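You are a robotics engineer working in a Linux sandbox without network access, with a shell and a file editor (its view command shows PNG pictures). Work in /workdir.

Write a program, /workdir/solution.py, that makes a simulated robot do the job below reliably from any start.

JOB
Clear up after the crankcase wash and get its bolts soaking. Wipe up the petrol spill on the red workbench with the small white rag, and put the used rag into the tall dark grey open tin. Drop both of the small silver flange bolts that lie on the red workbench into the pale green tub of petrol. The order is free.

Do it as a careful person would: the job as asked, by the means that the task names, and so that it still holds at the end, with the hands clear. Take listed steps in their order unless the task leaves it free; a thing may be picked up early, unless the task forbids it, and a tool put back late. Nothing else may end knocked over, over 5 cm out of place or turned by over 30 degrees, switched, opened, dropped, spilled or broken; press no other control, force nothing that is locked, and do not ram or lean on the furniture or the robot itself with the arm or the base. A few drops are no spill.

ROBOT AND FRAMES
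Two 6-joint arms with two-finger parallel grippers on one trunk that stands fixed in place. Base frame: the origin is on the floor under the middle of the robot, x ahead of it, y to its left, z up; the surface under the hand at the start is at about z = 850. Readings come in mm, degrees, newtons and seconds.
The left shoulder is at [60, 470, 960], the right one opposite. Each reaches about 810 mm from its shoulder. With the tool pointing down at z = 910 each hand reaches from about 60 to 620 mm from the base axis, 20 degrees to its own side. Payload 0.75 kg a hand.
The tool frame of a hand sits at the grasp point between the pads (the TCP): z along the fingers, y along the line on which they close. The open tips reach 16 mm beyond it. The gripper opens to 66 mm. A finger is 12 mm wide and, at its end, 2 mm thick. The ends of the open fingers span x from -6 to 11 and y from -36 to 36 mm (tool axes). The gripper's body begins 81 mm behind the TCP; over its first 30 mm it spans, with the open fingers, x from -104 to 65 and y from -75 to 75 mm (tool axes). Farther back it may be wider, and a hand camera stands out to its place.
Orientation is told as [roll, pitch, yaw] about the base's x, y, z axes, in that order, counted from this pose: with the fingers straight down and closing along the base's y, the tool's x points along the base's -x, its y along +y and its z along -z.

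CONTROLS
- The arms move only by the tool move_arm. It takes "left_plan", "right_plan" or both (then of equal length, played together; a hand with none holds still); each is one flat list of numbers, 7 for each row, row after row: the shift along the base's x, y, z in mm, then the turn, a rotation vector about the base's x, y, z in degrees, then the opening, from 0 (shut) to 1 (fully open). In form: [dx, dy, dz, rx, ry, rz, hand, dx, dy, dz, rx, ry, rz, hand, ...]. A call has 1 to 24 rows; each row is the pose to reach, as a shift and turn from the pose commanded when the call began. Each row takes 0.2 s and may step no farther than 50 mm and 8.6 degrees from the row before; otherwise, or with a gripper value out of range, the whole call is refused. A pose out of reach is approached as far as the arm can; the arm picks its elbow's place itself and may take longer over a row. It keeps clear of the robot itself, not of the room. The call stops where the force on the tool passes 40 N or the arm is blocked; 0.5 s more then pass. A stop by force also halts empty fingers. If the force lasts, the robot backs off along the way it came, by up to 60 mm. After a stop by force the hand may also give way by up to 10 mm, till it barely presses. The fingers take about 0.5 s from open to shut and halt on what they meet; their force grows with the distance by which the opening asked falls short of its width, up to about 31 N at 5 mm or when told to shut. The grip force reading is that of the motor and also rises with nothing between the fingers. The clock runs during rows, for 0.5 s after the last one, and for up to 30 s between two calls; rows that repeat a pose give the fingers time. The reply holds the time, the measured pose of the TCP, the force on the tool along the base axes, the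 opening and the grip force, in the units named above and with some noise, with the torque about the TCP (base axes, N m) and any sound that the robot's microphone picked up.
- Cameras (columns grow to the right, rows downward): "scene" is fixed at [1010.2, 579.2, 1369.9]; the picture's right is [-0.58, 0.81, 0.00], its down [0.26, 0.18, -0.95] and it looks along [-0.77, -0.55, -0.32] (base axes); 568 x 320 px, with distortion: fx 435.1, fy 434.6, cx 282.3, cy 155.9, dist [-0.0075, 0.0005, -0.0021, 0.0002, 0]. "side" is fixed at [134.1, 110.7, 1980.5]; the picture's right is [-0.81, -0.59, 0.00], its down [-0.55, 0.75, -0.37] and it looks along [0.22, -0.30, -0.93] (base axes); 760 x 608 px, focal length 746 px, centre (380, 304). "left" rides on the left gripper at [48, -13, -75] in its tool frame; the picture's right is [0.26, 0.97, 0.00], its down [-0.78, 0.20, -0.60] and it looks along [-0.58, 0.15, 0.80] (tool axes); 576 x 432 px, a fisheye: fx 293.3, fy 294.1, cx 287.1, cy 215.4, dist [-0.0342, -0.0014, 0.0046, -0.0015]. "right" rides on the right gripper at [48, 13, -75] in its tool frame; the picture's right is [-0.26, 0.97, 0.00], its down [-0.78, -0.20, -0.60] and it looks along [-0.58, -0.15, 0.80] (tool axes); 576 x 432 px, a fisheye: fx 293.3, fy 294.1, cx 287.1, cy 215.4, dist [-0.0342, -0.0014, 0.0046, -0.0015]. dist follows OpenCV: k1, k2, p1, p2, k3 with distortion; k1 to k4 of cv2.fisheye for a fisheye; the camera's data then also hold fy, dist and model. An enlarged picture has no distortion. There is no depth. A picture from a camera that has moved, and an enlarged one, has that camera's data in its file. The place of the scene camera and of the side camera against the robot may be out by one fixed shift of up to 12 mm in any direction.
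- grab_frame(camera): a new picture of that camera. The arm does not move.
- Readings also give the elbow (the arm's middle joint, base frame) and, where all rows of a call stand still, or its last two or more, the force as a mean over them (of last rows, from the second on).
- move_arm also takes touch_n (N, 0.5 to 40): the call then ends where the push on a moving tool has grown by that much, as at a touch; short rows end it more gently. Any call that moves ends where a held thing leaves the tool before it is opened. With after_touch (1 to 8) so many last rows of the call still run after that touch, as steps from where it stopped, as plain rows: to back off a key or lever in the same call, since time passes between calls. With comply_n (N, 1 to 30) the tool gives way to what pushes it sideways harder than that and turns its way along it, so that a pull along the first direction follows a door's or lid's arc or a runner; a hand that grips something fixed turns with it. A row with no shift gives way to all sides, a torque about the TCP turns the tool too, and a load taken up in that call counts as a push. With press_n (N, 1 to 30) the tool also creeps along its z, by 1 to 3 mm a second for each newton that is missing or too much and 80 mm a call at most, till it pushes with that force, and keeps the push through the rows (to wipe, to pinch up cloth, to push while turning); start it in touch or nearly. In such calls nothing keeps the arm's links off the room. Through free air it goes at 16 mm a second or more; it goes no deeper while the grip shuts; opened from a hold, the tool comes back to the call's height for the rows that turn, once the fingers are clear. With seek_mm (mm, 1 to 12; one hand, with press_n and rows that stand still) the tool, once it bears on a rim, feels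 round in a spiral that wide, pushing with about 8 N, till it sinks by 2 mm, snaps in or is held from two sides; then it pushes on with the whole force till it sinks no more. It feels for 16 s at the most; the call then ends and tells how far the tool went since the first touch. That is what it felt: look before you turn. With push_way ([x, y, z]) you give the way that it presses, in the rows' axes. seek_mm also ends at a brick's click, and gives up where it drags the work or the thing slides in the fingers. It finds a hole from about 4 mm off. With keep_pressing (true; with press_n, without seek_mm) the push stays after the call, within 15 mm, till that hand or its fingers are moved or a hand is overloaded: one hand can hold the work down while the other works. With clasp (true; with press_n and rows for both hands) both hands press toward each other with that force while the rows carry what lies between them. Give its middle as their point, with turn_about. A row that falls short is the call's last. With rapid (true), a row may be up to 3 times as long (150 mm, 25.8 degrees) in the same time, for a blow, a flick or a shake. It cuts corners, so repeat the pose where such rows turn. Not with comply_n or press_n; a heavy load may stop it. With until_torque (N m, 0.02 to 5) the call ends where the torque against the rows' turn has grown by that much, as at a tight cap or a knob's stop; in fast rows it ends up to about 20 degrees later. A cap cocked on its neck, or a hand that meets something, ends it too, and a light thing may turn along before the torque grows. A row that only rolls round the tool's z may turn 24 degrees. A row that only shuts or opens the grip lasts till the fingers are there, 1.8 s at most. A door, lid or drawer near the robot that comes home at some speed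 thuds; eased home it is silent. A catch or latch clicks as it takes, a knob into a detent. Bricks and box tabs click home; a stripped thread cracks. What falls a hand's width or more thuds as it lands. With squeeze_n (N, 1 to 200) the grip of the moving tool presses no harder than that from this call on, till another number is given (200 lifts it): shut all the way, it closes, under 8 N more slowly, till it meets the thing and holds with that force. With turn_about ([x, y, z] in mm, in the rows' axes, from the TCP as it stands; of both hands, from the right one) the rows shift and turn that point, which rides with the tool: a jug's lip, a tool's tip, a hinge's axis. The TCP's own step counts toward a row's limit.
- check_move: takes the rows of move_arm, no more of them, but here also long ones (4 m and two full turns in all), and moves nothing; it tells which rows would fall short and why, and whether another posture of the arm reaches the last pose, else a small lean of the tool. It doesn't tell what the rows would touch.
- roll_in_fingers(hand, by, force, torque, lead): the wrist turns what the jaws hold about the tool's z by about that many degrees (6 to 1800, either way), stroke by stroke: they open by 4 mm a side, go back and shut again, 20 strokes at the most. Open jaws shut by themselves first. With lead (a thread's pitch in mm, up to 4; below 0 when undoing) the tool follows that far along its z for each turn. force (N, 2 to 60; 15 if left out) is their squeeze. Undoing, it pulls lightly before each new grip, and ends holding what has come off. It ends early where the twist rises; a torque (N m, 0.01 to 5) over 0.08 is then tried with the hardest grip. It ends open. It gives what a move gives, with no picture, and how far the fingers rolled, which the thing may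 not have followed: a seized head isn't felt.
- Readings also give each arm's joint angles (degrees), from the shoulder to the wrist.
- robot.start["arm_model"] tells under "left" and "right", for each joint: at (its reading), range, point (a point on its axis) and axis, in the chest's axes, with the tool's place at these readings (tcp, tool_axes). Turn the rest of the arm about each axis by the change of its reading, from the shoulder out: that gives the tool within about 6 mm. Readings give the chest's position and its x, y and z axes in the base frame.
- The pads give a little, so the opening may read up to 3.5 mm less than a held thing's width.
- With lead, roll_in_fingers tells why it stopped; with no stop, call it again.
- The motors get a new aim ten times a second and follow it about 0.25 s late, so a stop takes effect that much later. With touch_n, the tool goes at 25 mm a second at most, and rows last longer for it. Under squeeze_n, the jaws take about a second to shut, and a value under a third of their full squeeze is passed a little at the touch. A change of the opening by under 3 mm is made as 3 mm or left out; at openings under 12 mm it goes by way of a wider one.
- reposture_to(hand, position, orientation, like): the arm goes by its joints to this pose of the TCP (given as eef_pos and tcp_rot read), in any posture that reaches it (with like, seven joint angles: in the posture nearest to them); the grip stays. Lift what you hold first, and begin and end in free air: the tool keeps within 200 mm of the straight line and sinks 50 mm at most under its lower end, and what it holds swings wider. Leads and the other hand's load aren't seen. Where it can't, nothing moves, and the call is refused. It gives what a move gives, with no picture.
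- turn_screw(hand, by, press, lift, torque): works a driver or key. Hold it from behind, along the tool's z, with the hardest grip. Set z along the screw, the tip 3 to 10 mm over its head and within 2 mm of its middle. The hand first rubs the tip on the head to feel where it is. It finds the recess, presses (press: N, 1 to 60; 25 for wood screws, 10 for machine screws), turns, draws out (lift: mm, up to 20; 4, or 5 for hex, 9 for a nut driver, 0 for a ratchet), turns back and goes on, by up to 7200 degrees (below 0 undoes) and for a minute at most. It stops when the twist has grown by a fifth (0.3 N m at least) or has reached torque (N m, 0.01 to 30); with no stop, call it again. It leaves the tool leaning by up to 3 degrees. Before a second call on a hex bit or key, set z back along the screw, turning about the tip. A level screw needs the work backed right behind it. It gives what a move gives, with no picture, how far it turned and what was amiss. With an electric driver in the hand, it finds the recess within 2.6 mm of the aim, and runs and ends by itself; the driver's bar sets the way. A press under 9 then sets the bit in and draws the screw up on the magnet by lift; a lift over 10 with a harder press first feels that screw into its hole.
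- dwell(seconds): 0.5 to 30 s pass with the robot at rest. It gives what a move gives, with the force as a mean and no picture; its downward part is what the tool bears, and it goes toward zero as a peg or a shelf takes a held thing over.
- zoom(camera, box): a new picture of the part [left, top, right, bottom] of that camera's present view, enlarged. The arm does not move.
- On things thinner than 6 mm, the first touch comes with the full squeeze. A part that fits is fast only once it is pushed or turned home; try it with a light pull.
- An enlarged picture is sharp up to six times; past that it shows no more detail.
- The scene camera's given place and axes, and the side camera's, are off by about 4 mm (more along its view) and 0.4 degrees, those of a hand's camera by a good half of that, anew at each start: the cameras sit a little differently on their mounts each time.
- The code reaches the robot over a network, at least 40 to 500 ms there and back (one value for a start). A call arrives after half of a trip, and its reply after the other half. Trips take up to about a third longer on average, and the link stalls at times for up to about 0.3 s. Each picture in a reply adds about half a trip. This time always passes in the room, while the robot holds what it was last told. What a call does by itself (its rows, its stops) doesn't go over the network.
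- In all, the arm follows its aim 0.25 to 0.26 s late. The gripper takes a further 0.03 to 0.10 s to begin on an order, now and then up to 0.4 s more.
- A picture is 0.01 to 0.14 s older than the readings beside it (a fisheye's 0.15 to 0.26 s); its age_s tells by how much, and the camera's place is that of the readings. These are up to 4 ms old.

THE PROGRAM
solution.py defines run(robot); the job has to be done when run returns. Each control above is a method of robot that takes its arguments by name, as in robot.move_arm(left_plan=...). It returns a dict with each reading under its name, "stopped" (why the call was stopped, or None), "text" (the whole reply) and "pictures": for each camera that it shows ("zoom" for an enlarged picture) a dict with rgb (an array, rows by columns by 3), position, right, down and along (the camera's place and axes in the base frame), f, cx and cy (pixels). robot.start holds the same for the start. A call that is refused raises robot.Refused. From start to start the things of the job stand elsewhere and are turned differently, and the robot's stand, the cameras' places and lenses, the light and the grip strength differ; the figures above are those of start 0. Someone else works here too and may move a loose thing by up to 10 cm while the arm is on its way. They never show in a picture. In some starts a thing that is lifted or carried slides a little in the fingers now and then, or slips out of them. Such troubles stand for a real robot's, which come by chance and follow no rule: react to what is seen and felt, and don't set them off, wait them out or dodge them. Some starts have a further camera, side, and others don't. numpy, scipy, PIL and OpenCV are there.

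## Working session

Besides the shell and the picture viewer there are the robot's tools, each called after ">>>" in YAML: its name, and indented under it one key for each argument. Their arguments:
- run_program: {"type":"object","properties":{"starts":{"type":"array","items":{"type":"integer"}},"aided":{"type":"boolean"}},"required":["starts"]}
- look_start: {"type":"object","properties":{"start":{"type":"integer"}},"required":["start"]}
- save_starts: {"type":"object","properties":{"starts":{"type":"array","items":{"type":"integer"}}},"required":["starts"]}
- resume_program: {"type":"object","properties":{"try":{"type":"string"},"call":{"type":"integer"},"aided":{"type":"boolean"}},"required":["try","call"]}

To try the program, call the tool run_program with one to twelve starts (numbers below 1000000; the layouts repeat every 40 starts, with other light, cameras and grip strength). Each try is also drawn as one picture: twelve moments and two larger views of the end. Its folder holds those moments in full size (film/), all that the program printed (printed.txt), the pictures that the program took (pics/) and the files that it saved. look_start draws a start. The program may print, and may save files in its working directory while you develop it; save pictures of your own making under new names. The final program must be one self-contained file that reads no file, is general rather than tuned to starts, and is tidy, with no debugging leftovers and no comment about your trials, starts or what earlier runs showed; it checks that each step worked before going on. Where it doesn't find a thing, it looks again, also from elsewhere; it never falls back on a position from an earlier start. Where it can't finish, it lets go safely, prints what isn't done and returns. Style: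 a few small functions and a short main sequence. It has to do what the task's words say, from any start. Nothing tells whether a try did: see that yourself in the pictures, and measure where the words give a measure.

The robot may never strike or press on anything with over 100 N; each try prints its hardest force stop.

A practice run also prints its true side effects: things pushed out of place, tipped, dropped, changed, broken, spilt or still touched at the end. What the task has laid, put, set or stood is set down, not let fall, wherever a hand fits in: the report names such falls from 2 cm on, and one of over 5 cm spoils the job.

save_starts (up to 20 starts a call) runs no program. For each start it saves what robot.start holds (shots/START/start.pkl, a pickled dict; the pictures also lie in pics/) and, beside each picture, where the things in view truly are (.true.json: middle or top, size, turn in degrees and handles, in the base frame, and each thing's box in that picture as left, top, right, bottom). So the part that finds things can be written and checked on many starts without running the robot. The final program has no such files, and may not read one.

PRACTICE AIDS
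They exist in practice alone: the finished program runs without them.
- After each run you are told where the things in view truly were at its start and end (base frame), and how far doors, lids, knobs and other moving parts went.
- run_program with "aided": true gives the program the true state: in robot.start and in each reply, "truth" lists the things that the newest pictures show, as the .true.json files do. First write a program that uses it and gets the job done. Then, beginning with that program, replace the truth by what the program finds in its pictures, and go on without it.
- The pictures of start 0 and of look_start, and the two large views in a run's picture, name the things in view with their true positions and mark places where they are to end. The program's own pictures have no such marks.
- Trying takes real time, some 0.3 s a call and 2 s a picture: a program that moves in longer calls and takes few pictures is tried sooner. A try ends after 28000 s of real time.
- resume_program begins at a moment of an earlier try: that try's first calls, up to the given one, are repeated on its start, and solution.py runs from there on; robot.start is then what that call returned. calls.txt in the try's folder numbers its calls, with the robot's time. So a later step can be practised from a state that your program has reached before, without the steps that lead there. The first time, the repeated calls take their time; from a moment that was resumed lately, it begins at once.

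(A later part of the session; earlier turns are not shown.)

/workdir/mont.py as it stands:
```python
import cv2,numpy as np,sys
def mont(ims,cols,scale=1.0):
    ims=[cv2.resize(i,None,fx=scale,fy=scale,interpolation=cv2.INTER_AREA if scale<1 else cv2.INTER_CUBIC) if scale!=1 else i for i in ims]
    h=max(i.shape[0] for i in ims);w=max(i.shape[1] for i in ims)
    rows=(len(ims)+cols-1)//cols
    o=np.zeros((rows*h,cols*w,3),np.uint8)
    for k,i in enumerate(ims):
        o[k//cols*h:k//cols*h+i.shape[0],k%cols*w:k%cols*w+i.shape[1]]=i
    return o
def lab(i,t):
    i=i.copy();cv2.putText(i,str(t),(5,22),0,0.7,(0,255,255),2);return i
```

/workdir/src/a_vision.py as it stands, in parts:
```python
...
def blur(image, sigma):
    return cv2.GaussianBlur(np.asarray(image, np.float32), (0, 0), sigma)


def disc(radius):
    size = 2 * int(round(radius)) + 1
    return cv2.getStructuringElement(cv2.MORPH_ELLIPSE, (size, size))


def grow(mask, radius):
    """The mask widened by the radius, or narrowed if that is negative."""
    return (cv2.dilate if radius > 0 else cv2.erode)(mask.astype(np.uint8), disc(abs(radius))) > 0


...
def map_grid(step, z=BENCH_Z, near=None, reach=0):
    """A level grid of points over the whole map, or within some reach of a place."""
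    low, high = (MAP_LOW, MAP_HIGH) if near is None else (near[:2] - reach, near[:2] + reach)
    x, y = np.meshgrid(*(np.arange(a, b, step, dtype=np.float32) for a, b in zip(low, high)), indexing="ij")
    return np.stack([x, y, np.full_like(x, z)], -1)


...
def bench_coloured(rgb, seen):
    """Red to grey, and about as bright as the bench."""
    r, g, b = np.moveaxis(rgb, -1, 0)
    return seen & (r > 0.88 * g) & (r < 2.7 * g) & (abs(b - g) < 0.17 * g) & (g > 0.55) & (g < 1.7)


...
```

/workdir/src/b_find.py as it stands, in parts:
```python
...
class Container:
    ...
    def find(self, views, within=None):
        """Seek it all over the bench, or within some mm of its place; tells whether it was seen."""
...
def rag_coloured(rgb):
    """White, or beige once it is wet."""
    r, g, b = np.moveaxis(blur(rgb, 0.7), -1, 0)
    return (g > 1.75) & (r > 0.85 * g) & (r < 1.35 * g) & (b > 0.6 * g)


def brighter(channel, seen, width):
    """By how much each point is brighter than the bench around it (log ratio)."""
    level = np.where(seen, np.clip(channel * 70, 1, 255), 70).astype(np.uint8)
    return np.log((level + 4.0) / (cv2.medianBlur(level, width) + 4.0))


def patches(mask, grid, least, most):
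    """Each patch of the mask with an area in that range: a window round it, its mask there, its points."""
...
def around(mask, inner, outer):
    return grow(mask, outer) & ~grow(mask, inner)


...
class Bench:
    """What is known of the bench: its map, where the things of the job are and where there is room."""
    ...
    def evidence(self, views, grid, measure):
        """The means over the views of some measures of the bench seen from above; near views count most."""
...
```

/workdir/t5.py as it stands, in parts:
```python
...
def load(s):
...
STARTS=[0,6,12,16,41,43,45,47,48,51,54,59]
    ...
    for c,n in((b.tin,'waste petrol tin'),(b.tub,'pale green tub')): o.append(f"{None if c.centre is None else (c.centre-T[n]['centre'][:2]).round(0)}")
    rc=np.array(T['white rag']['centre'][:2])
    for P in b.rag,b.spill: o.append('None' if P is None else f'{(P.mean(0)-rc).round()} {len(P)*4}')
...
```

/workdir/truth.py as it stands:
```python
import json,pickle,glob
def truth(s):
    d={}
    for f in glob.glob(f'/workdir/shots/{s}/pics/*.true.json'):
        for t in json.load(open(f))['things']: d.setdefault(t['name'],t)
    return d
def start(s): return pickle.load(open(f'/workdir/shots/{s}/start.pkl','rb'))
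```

View /workdir/v/a.jpg

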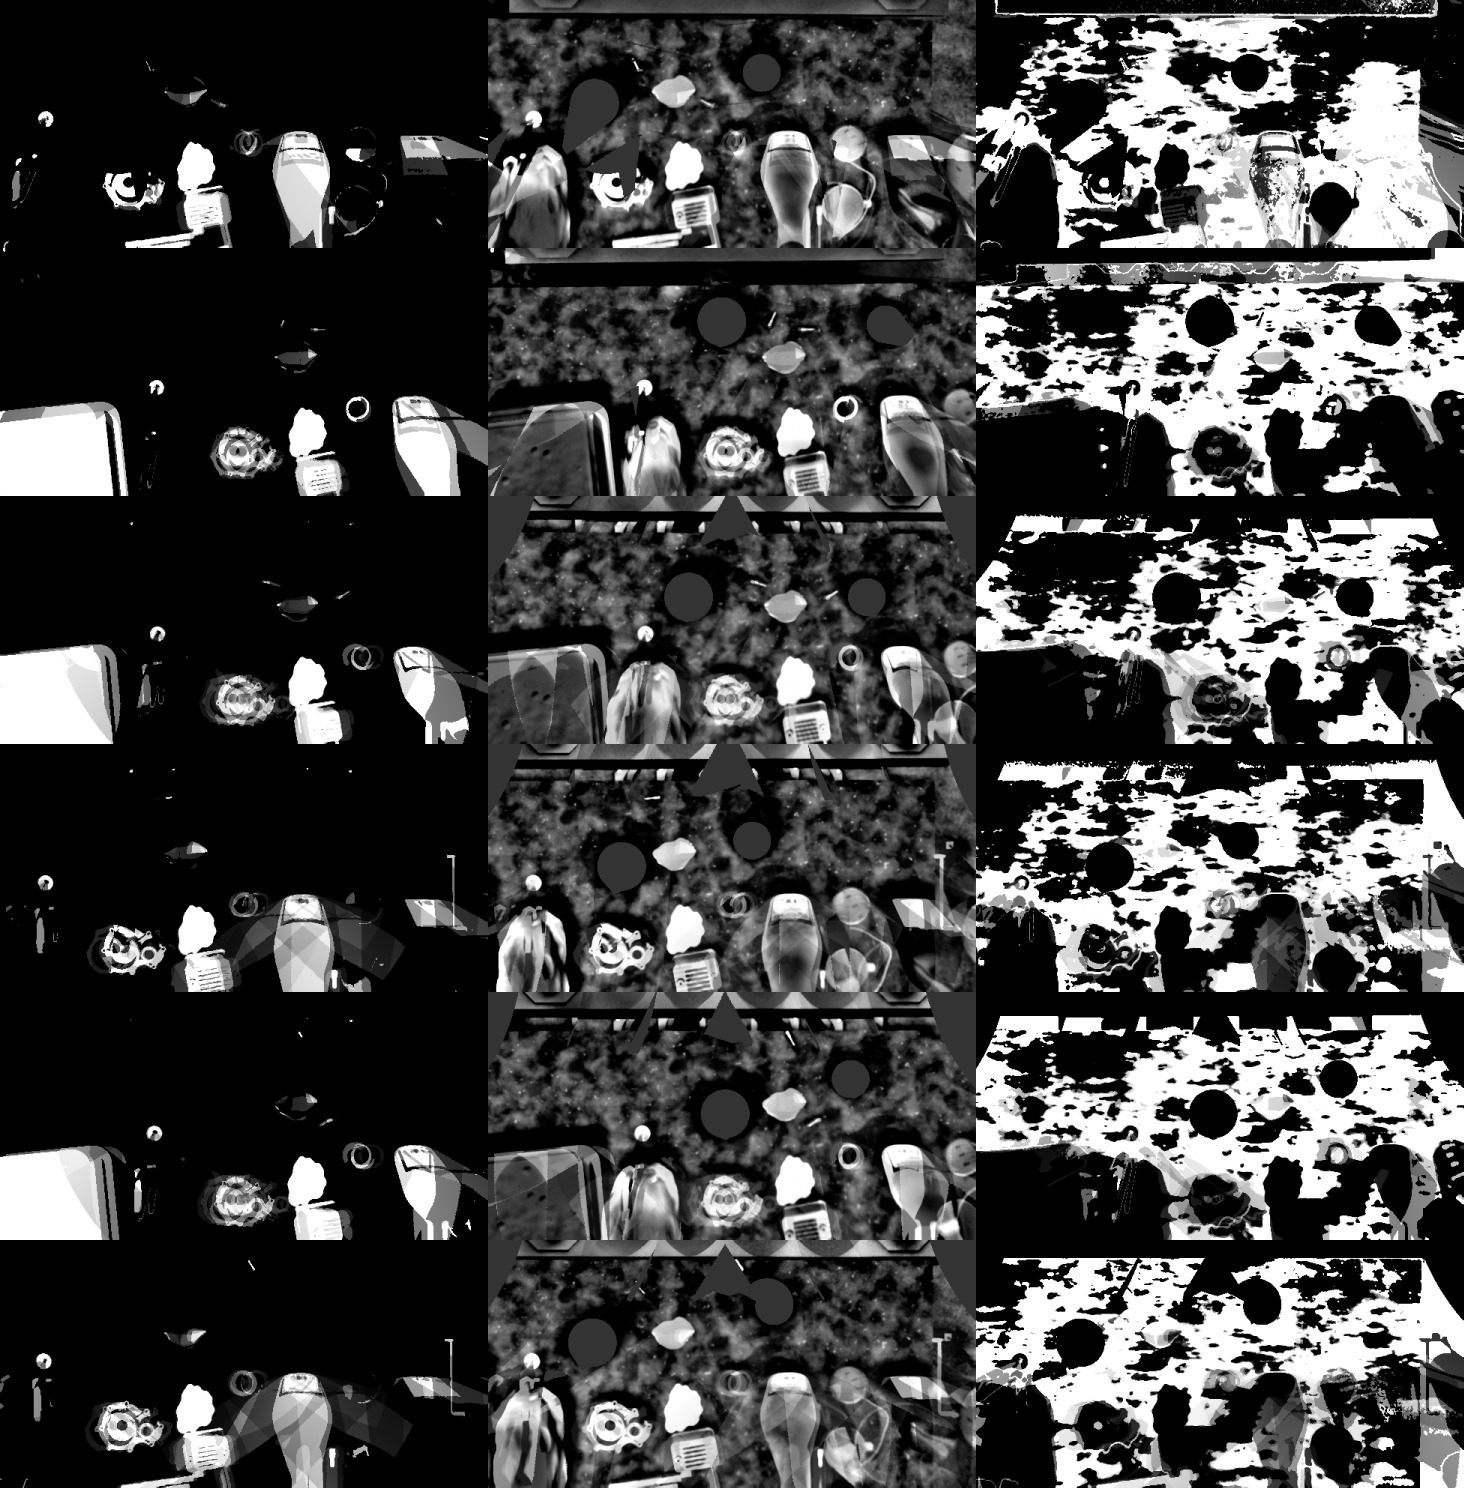

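```bash
cd /workdir; cat > t7.py <<'E'
from t5 import *
ims=[]
for s in STARTS:
    vs,J=load(s);T=truth(s%40);b=Bench();rc=np.array(T['white rag']['centre'][:2])
    for c in (b.tin,b.tub): c.find(vs)
    grid=map_grid(2.0)
    def m(rgb,seen):
        r,g,_=np.moveaxis(blur(rgb,0.7),-1,0);t=np.log(r/g)
        grad=cv2.morphologyEx(np.log(g),cv2.MORPH_GRADIENT,disc(1))
        return [np.clip(brighter(g,seen,81),-0.1,0.4),t,bench_coloured(rgb,seen),np.minimum(abs(t-blur(t,2.5)),0.05),rag_coloured(rgb)&(grad<0.15),rag_coloured(rgb),seen]
    light,t,bare,fine,sm,pale,seen=b.evidence(vs,grid,m)
    o=[]
    for w,mk,P in patches(grow(grow(light>0.17,-3),3),grid,2500,15000):
        ring=around(mk,2,8)&(seen[w]>0.5)
        if bare[w][ring].mean()>0.6 and bare[w][mk].mean()>0.3: o.append(f"{(P.mean(0)-rc).round()} A{len(P)*4} L{light[w][mk].mean():.2f}/{light[w][ring].mean():.2f} t{np.median(t[w][mk]):.2f} b{bare[w][mk].mean():.2f}/{bare[w][ring].mean():.2f} f{np.median(fine[w][mk])*1000:.0f}")
    print(s,' | '.join(o));o=[]
    for w,mk,P in patches(grow(grow(sm>0.75,-5),5),grid,1500,15000):
        o.append(f"{(P.mean(0)-rc).round()} A{len(P)*4} {sm[w][mk].mean():.2f} ring {pale[w][around(mk,4,9)].mean():.2f}")
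    print('      rag',' | '.join(o))
E
python3 t7.py
```

```text
0 [-207.  -25.] A6524 L0.29/-0.01 t0.22 b0.84/1.00 f12 | [-63. 438.] A6316 L0.31/0.02 t0.12 b0.79/0.99 f11
      rag [-5. -1.] A7680 1.00 ring 0.12
6 [-200.  -29.] A6508 L0.24/-0.01 t0.23 b0.84/1.00 f14
      rag [ 5. -4.] A8020 1.00 ring 0.11
12 [-205.  -30.] A4556 L0.23/0.05 t0.11 b0.78/0.99 f13
      rag [-8. -4.] A7936 1.00 ring 0.11
16 [-197.  -27.] A6336 L0.23/-0.01 t0.21 b0.84/1.00 f13 | [-51. 443.] A6328 L0.33/0.01 t0.04 b0.70/1.00 f7
      rag [ 6. -3.] A7888 1.00 ring 0.10 | [ 42. 306.] A2912 0.97 ring 0.56
41 [-203.  -23.] A6384 L0.25/-0.02 t0.14 b0.86/1.00 f12 | [-71. 440.] A4576 L0.24/0.03 t-0.00 b0.87/0.95 f12
      rag [1. 1.] A7848 1.00 ring 0.12 | [  7. 224.] A1556 0.80 ring 0.50
43 [-206.  -27.] A6340 L0.24/-0.01 t0.18 b0.84/1.00 f11 | [-64. 427.] A3984 L0.22/0.02 t0.05 b0.96/0.94 f11
      rag [-4. -4.] A7672 1.00 ring 0.13 | [ 13. 293.] A7056 0.97 ring 0.36
45 [-203.  -28.] A6352 L0.24/-0.02 t0.16 b0.84/1.00 f12
      rag [ 1. -2.] A7812 1.00 ring 0.11 | [ 17. 299.] A7324 0.99 ring 0.37
47 [-207.  -24.] A6648 L0.31/-0.03 t0.19 b0.82/1.00 f14 | [-72. 447.] A5440 L0.23/0.04 t0.06 b0.93/0.92 f10
      rag [-3.  1.] A7820 1.00 ring 0.12 | [ 87. 308.] A11036 0.83 ring 0.54
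48 [-202.  -26.] A6884 L0.27/-0.01 t0.20 b0.84/1.00 f13
      rag [ 5. -0.] A8128 1.00 ring 0.11 | [ 25. 307.] A7388 0.99 ring 0.38
51 [-200.  -30.] A6544 L0.29/-0.00 t0.12 b0.73/1.00 f17
      rag [ 4. -7.] A7884 1.00 ring 0.12 | [ 81. 306.] A14592 0.81 ring 0.48
54 [-200.  -31.] A6772 L0.29/-0.03 t0.14 b0.87/1.00 f11
      rag [ 5. -6.] A7920 1.00 ring 0.12 | [ 25. 296.] A7280 0.99 ring 0.37
59 [-426.  -72.] A3612 L0.23/-0.01 t-0.08 b1.00/0.82 f2 | [-428.  107.] A2936 L0.22/0.00 t-0.08 b1.00/0.83 f3 | [-424.  293.] A3056 L0.27/0.00 t-0.05 b1.00/0.86 f4 | [-425.  486.] A3456 L0.27/0.00 t-0.05 b1.00/0.82 f5 | [-203.  -27.] A6468 L0.30/-0.00 t0.13 b0.81/1.00 f13
      rag [ 1. -4.] A7760 1.00 ring 0.13 | [-23. 272.] A1616 0.82 ring 0.69
```

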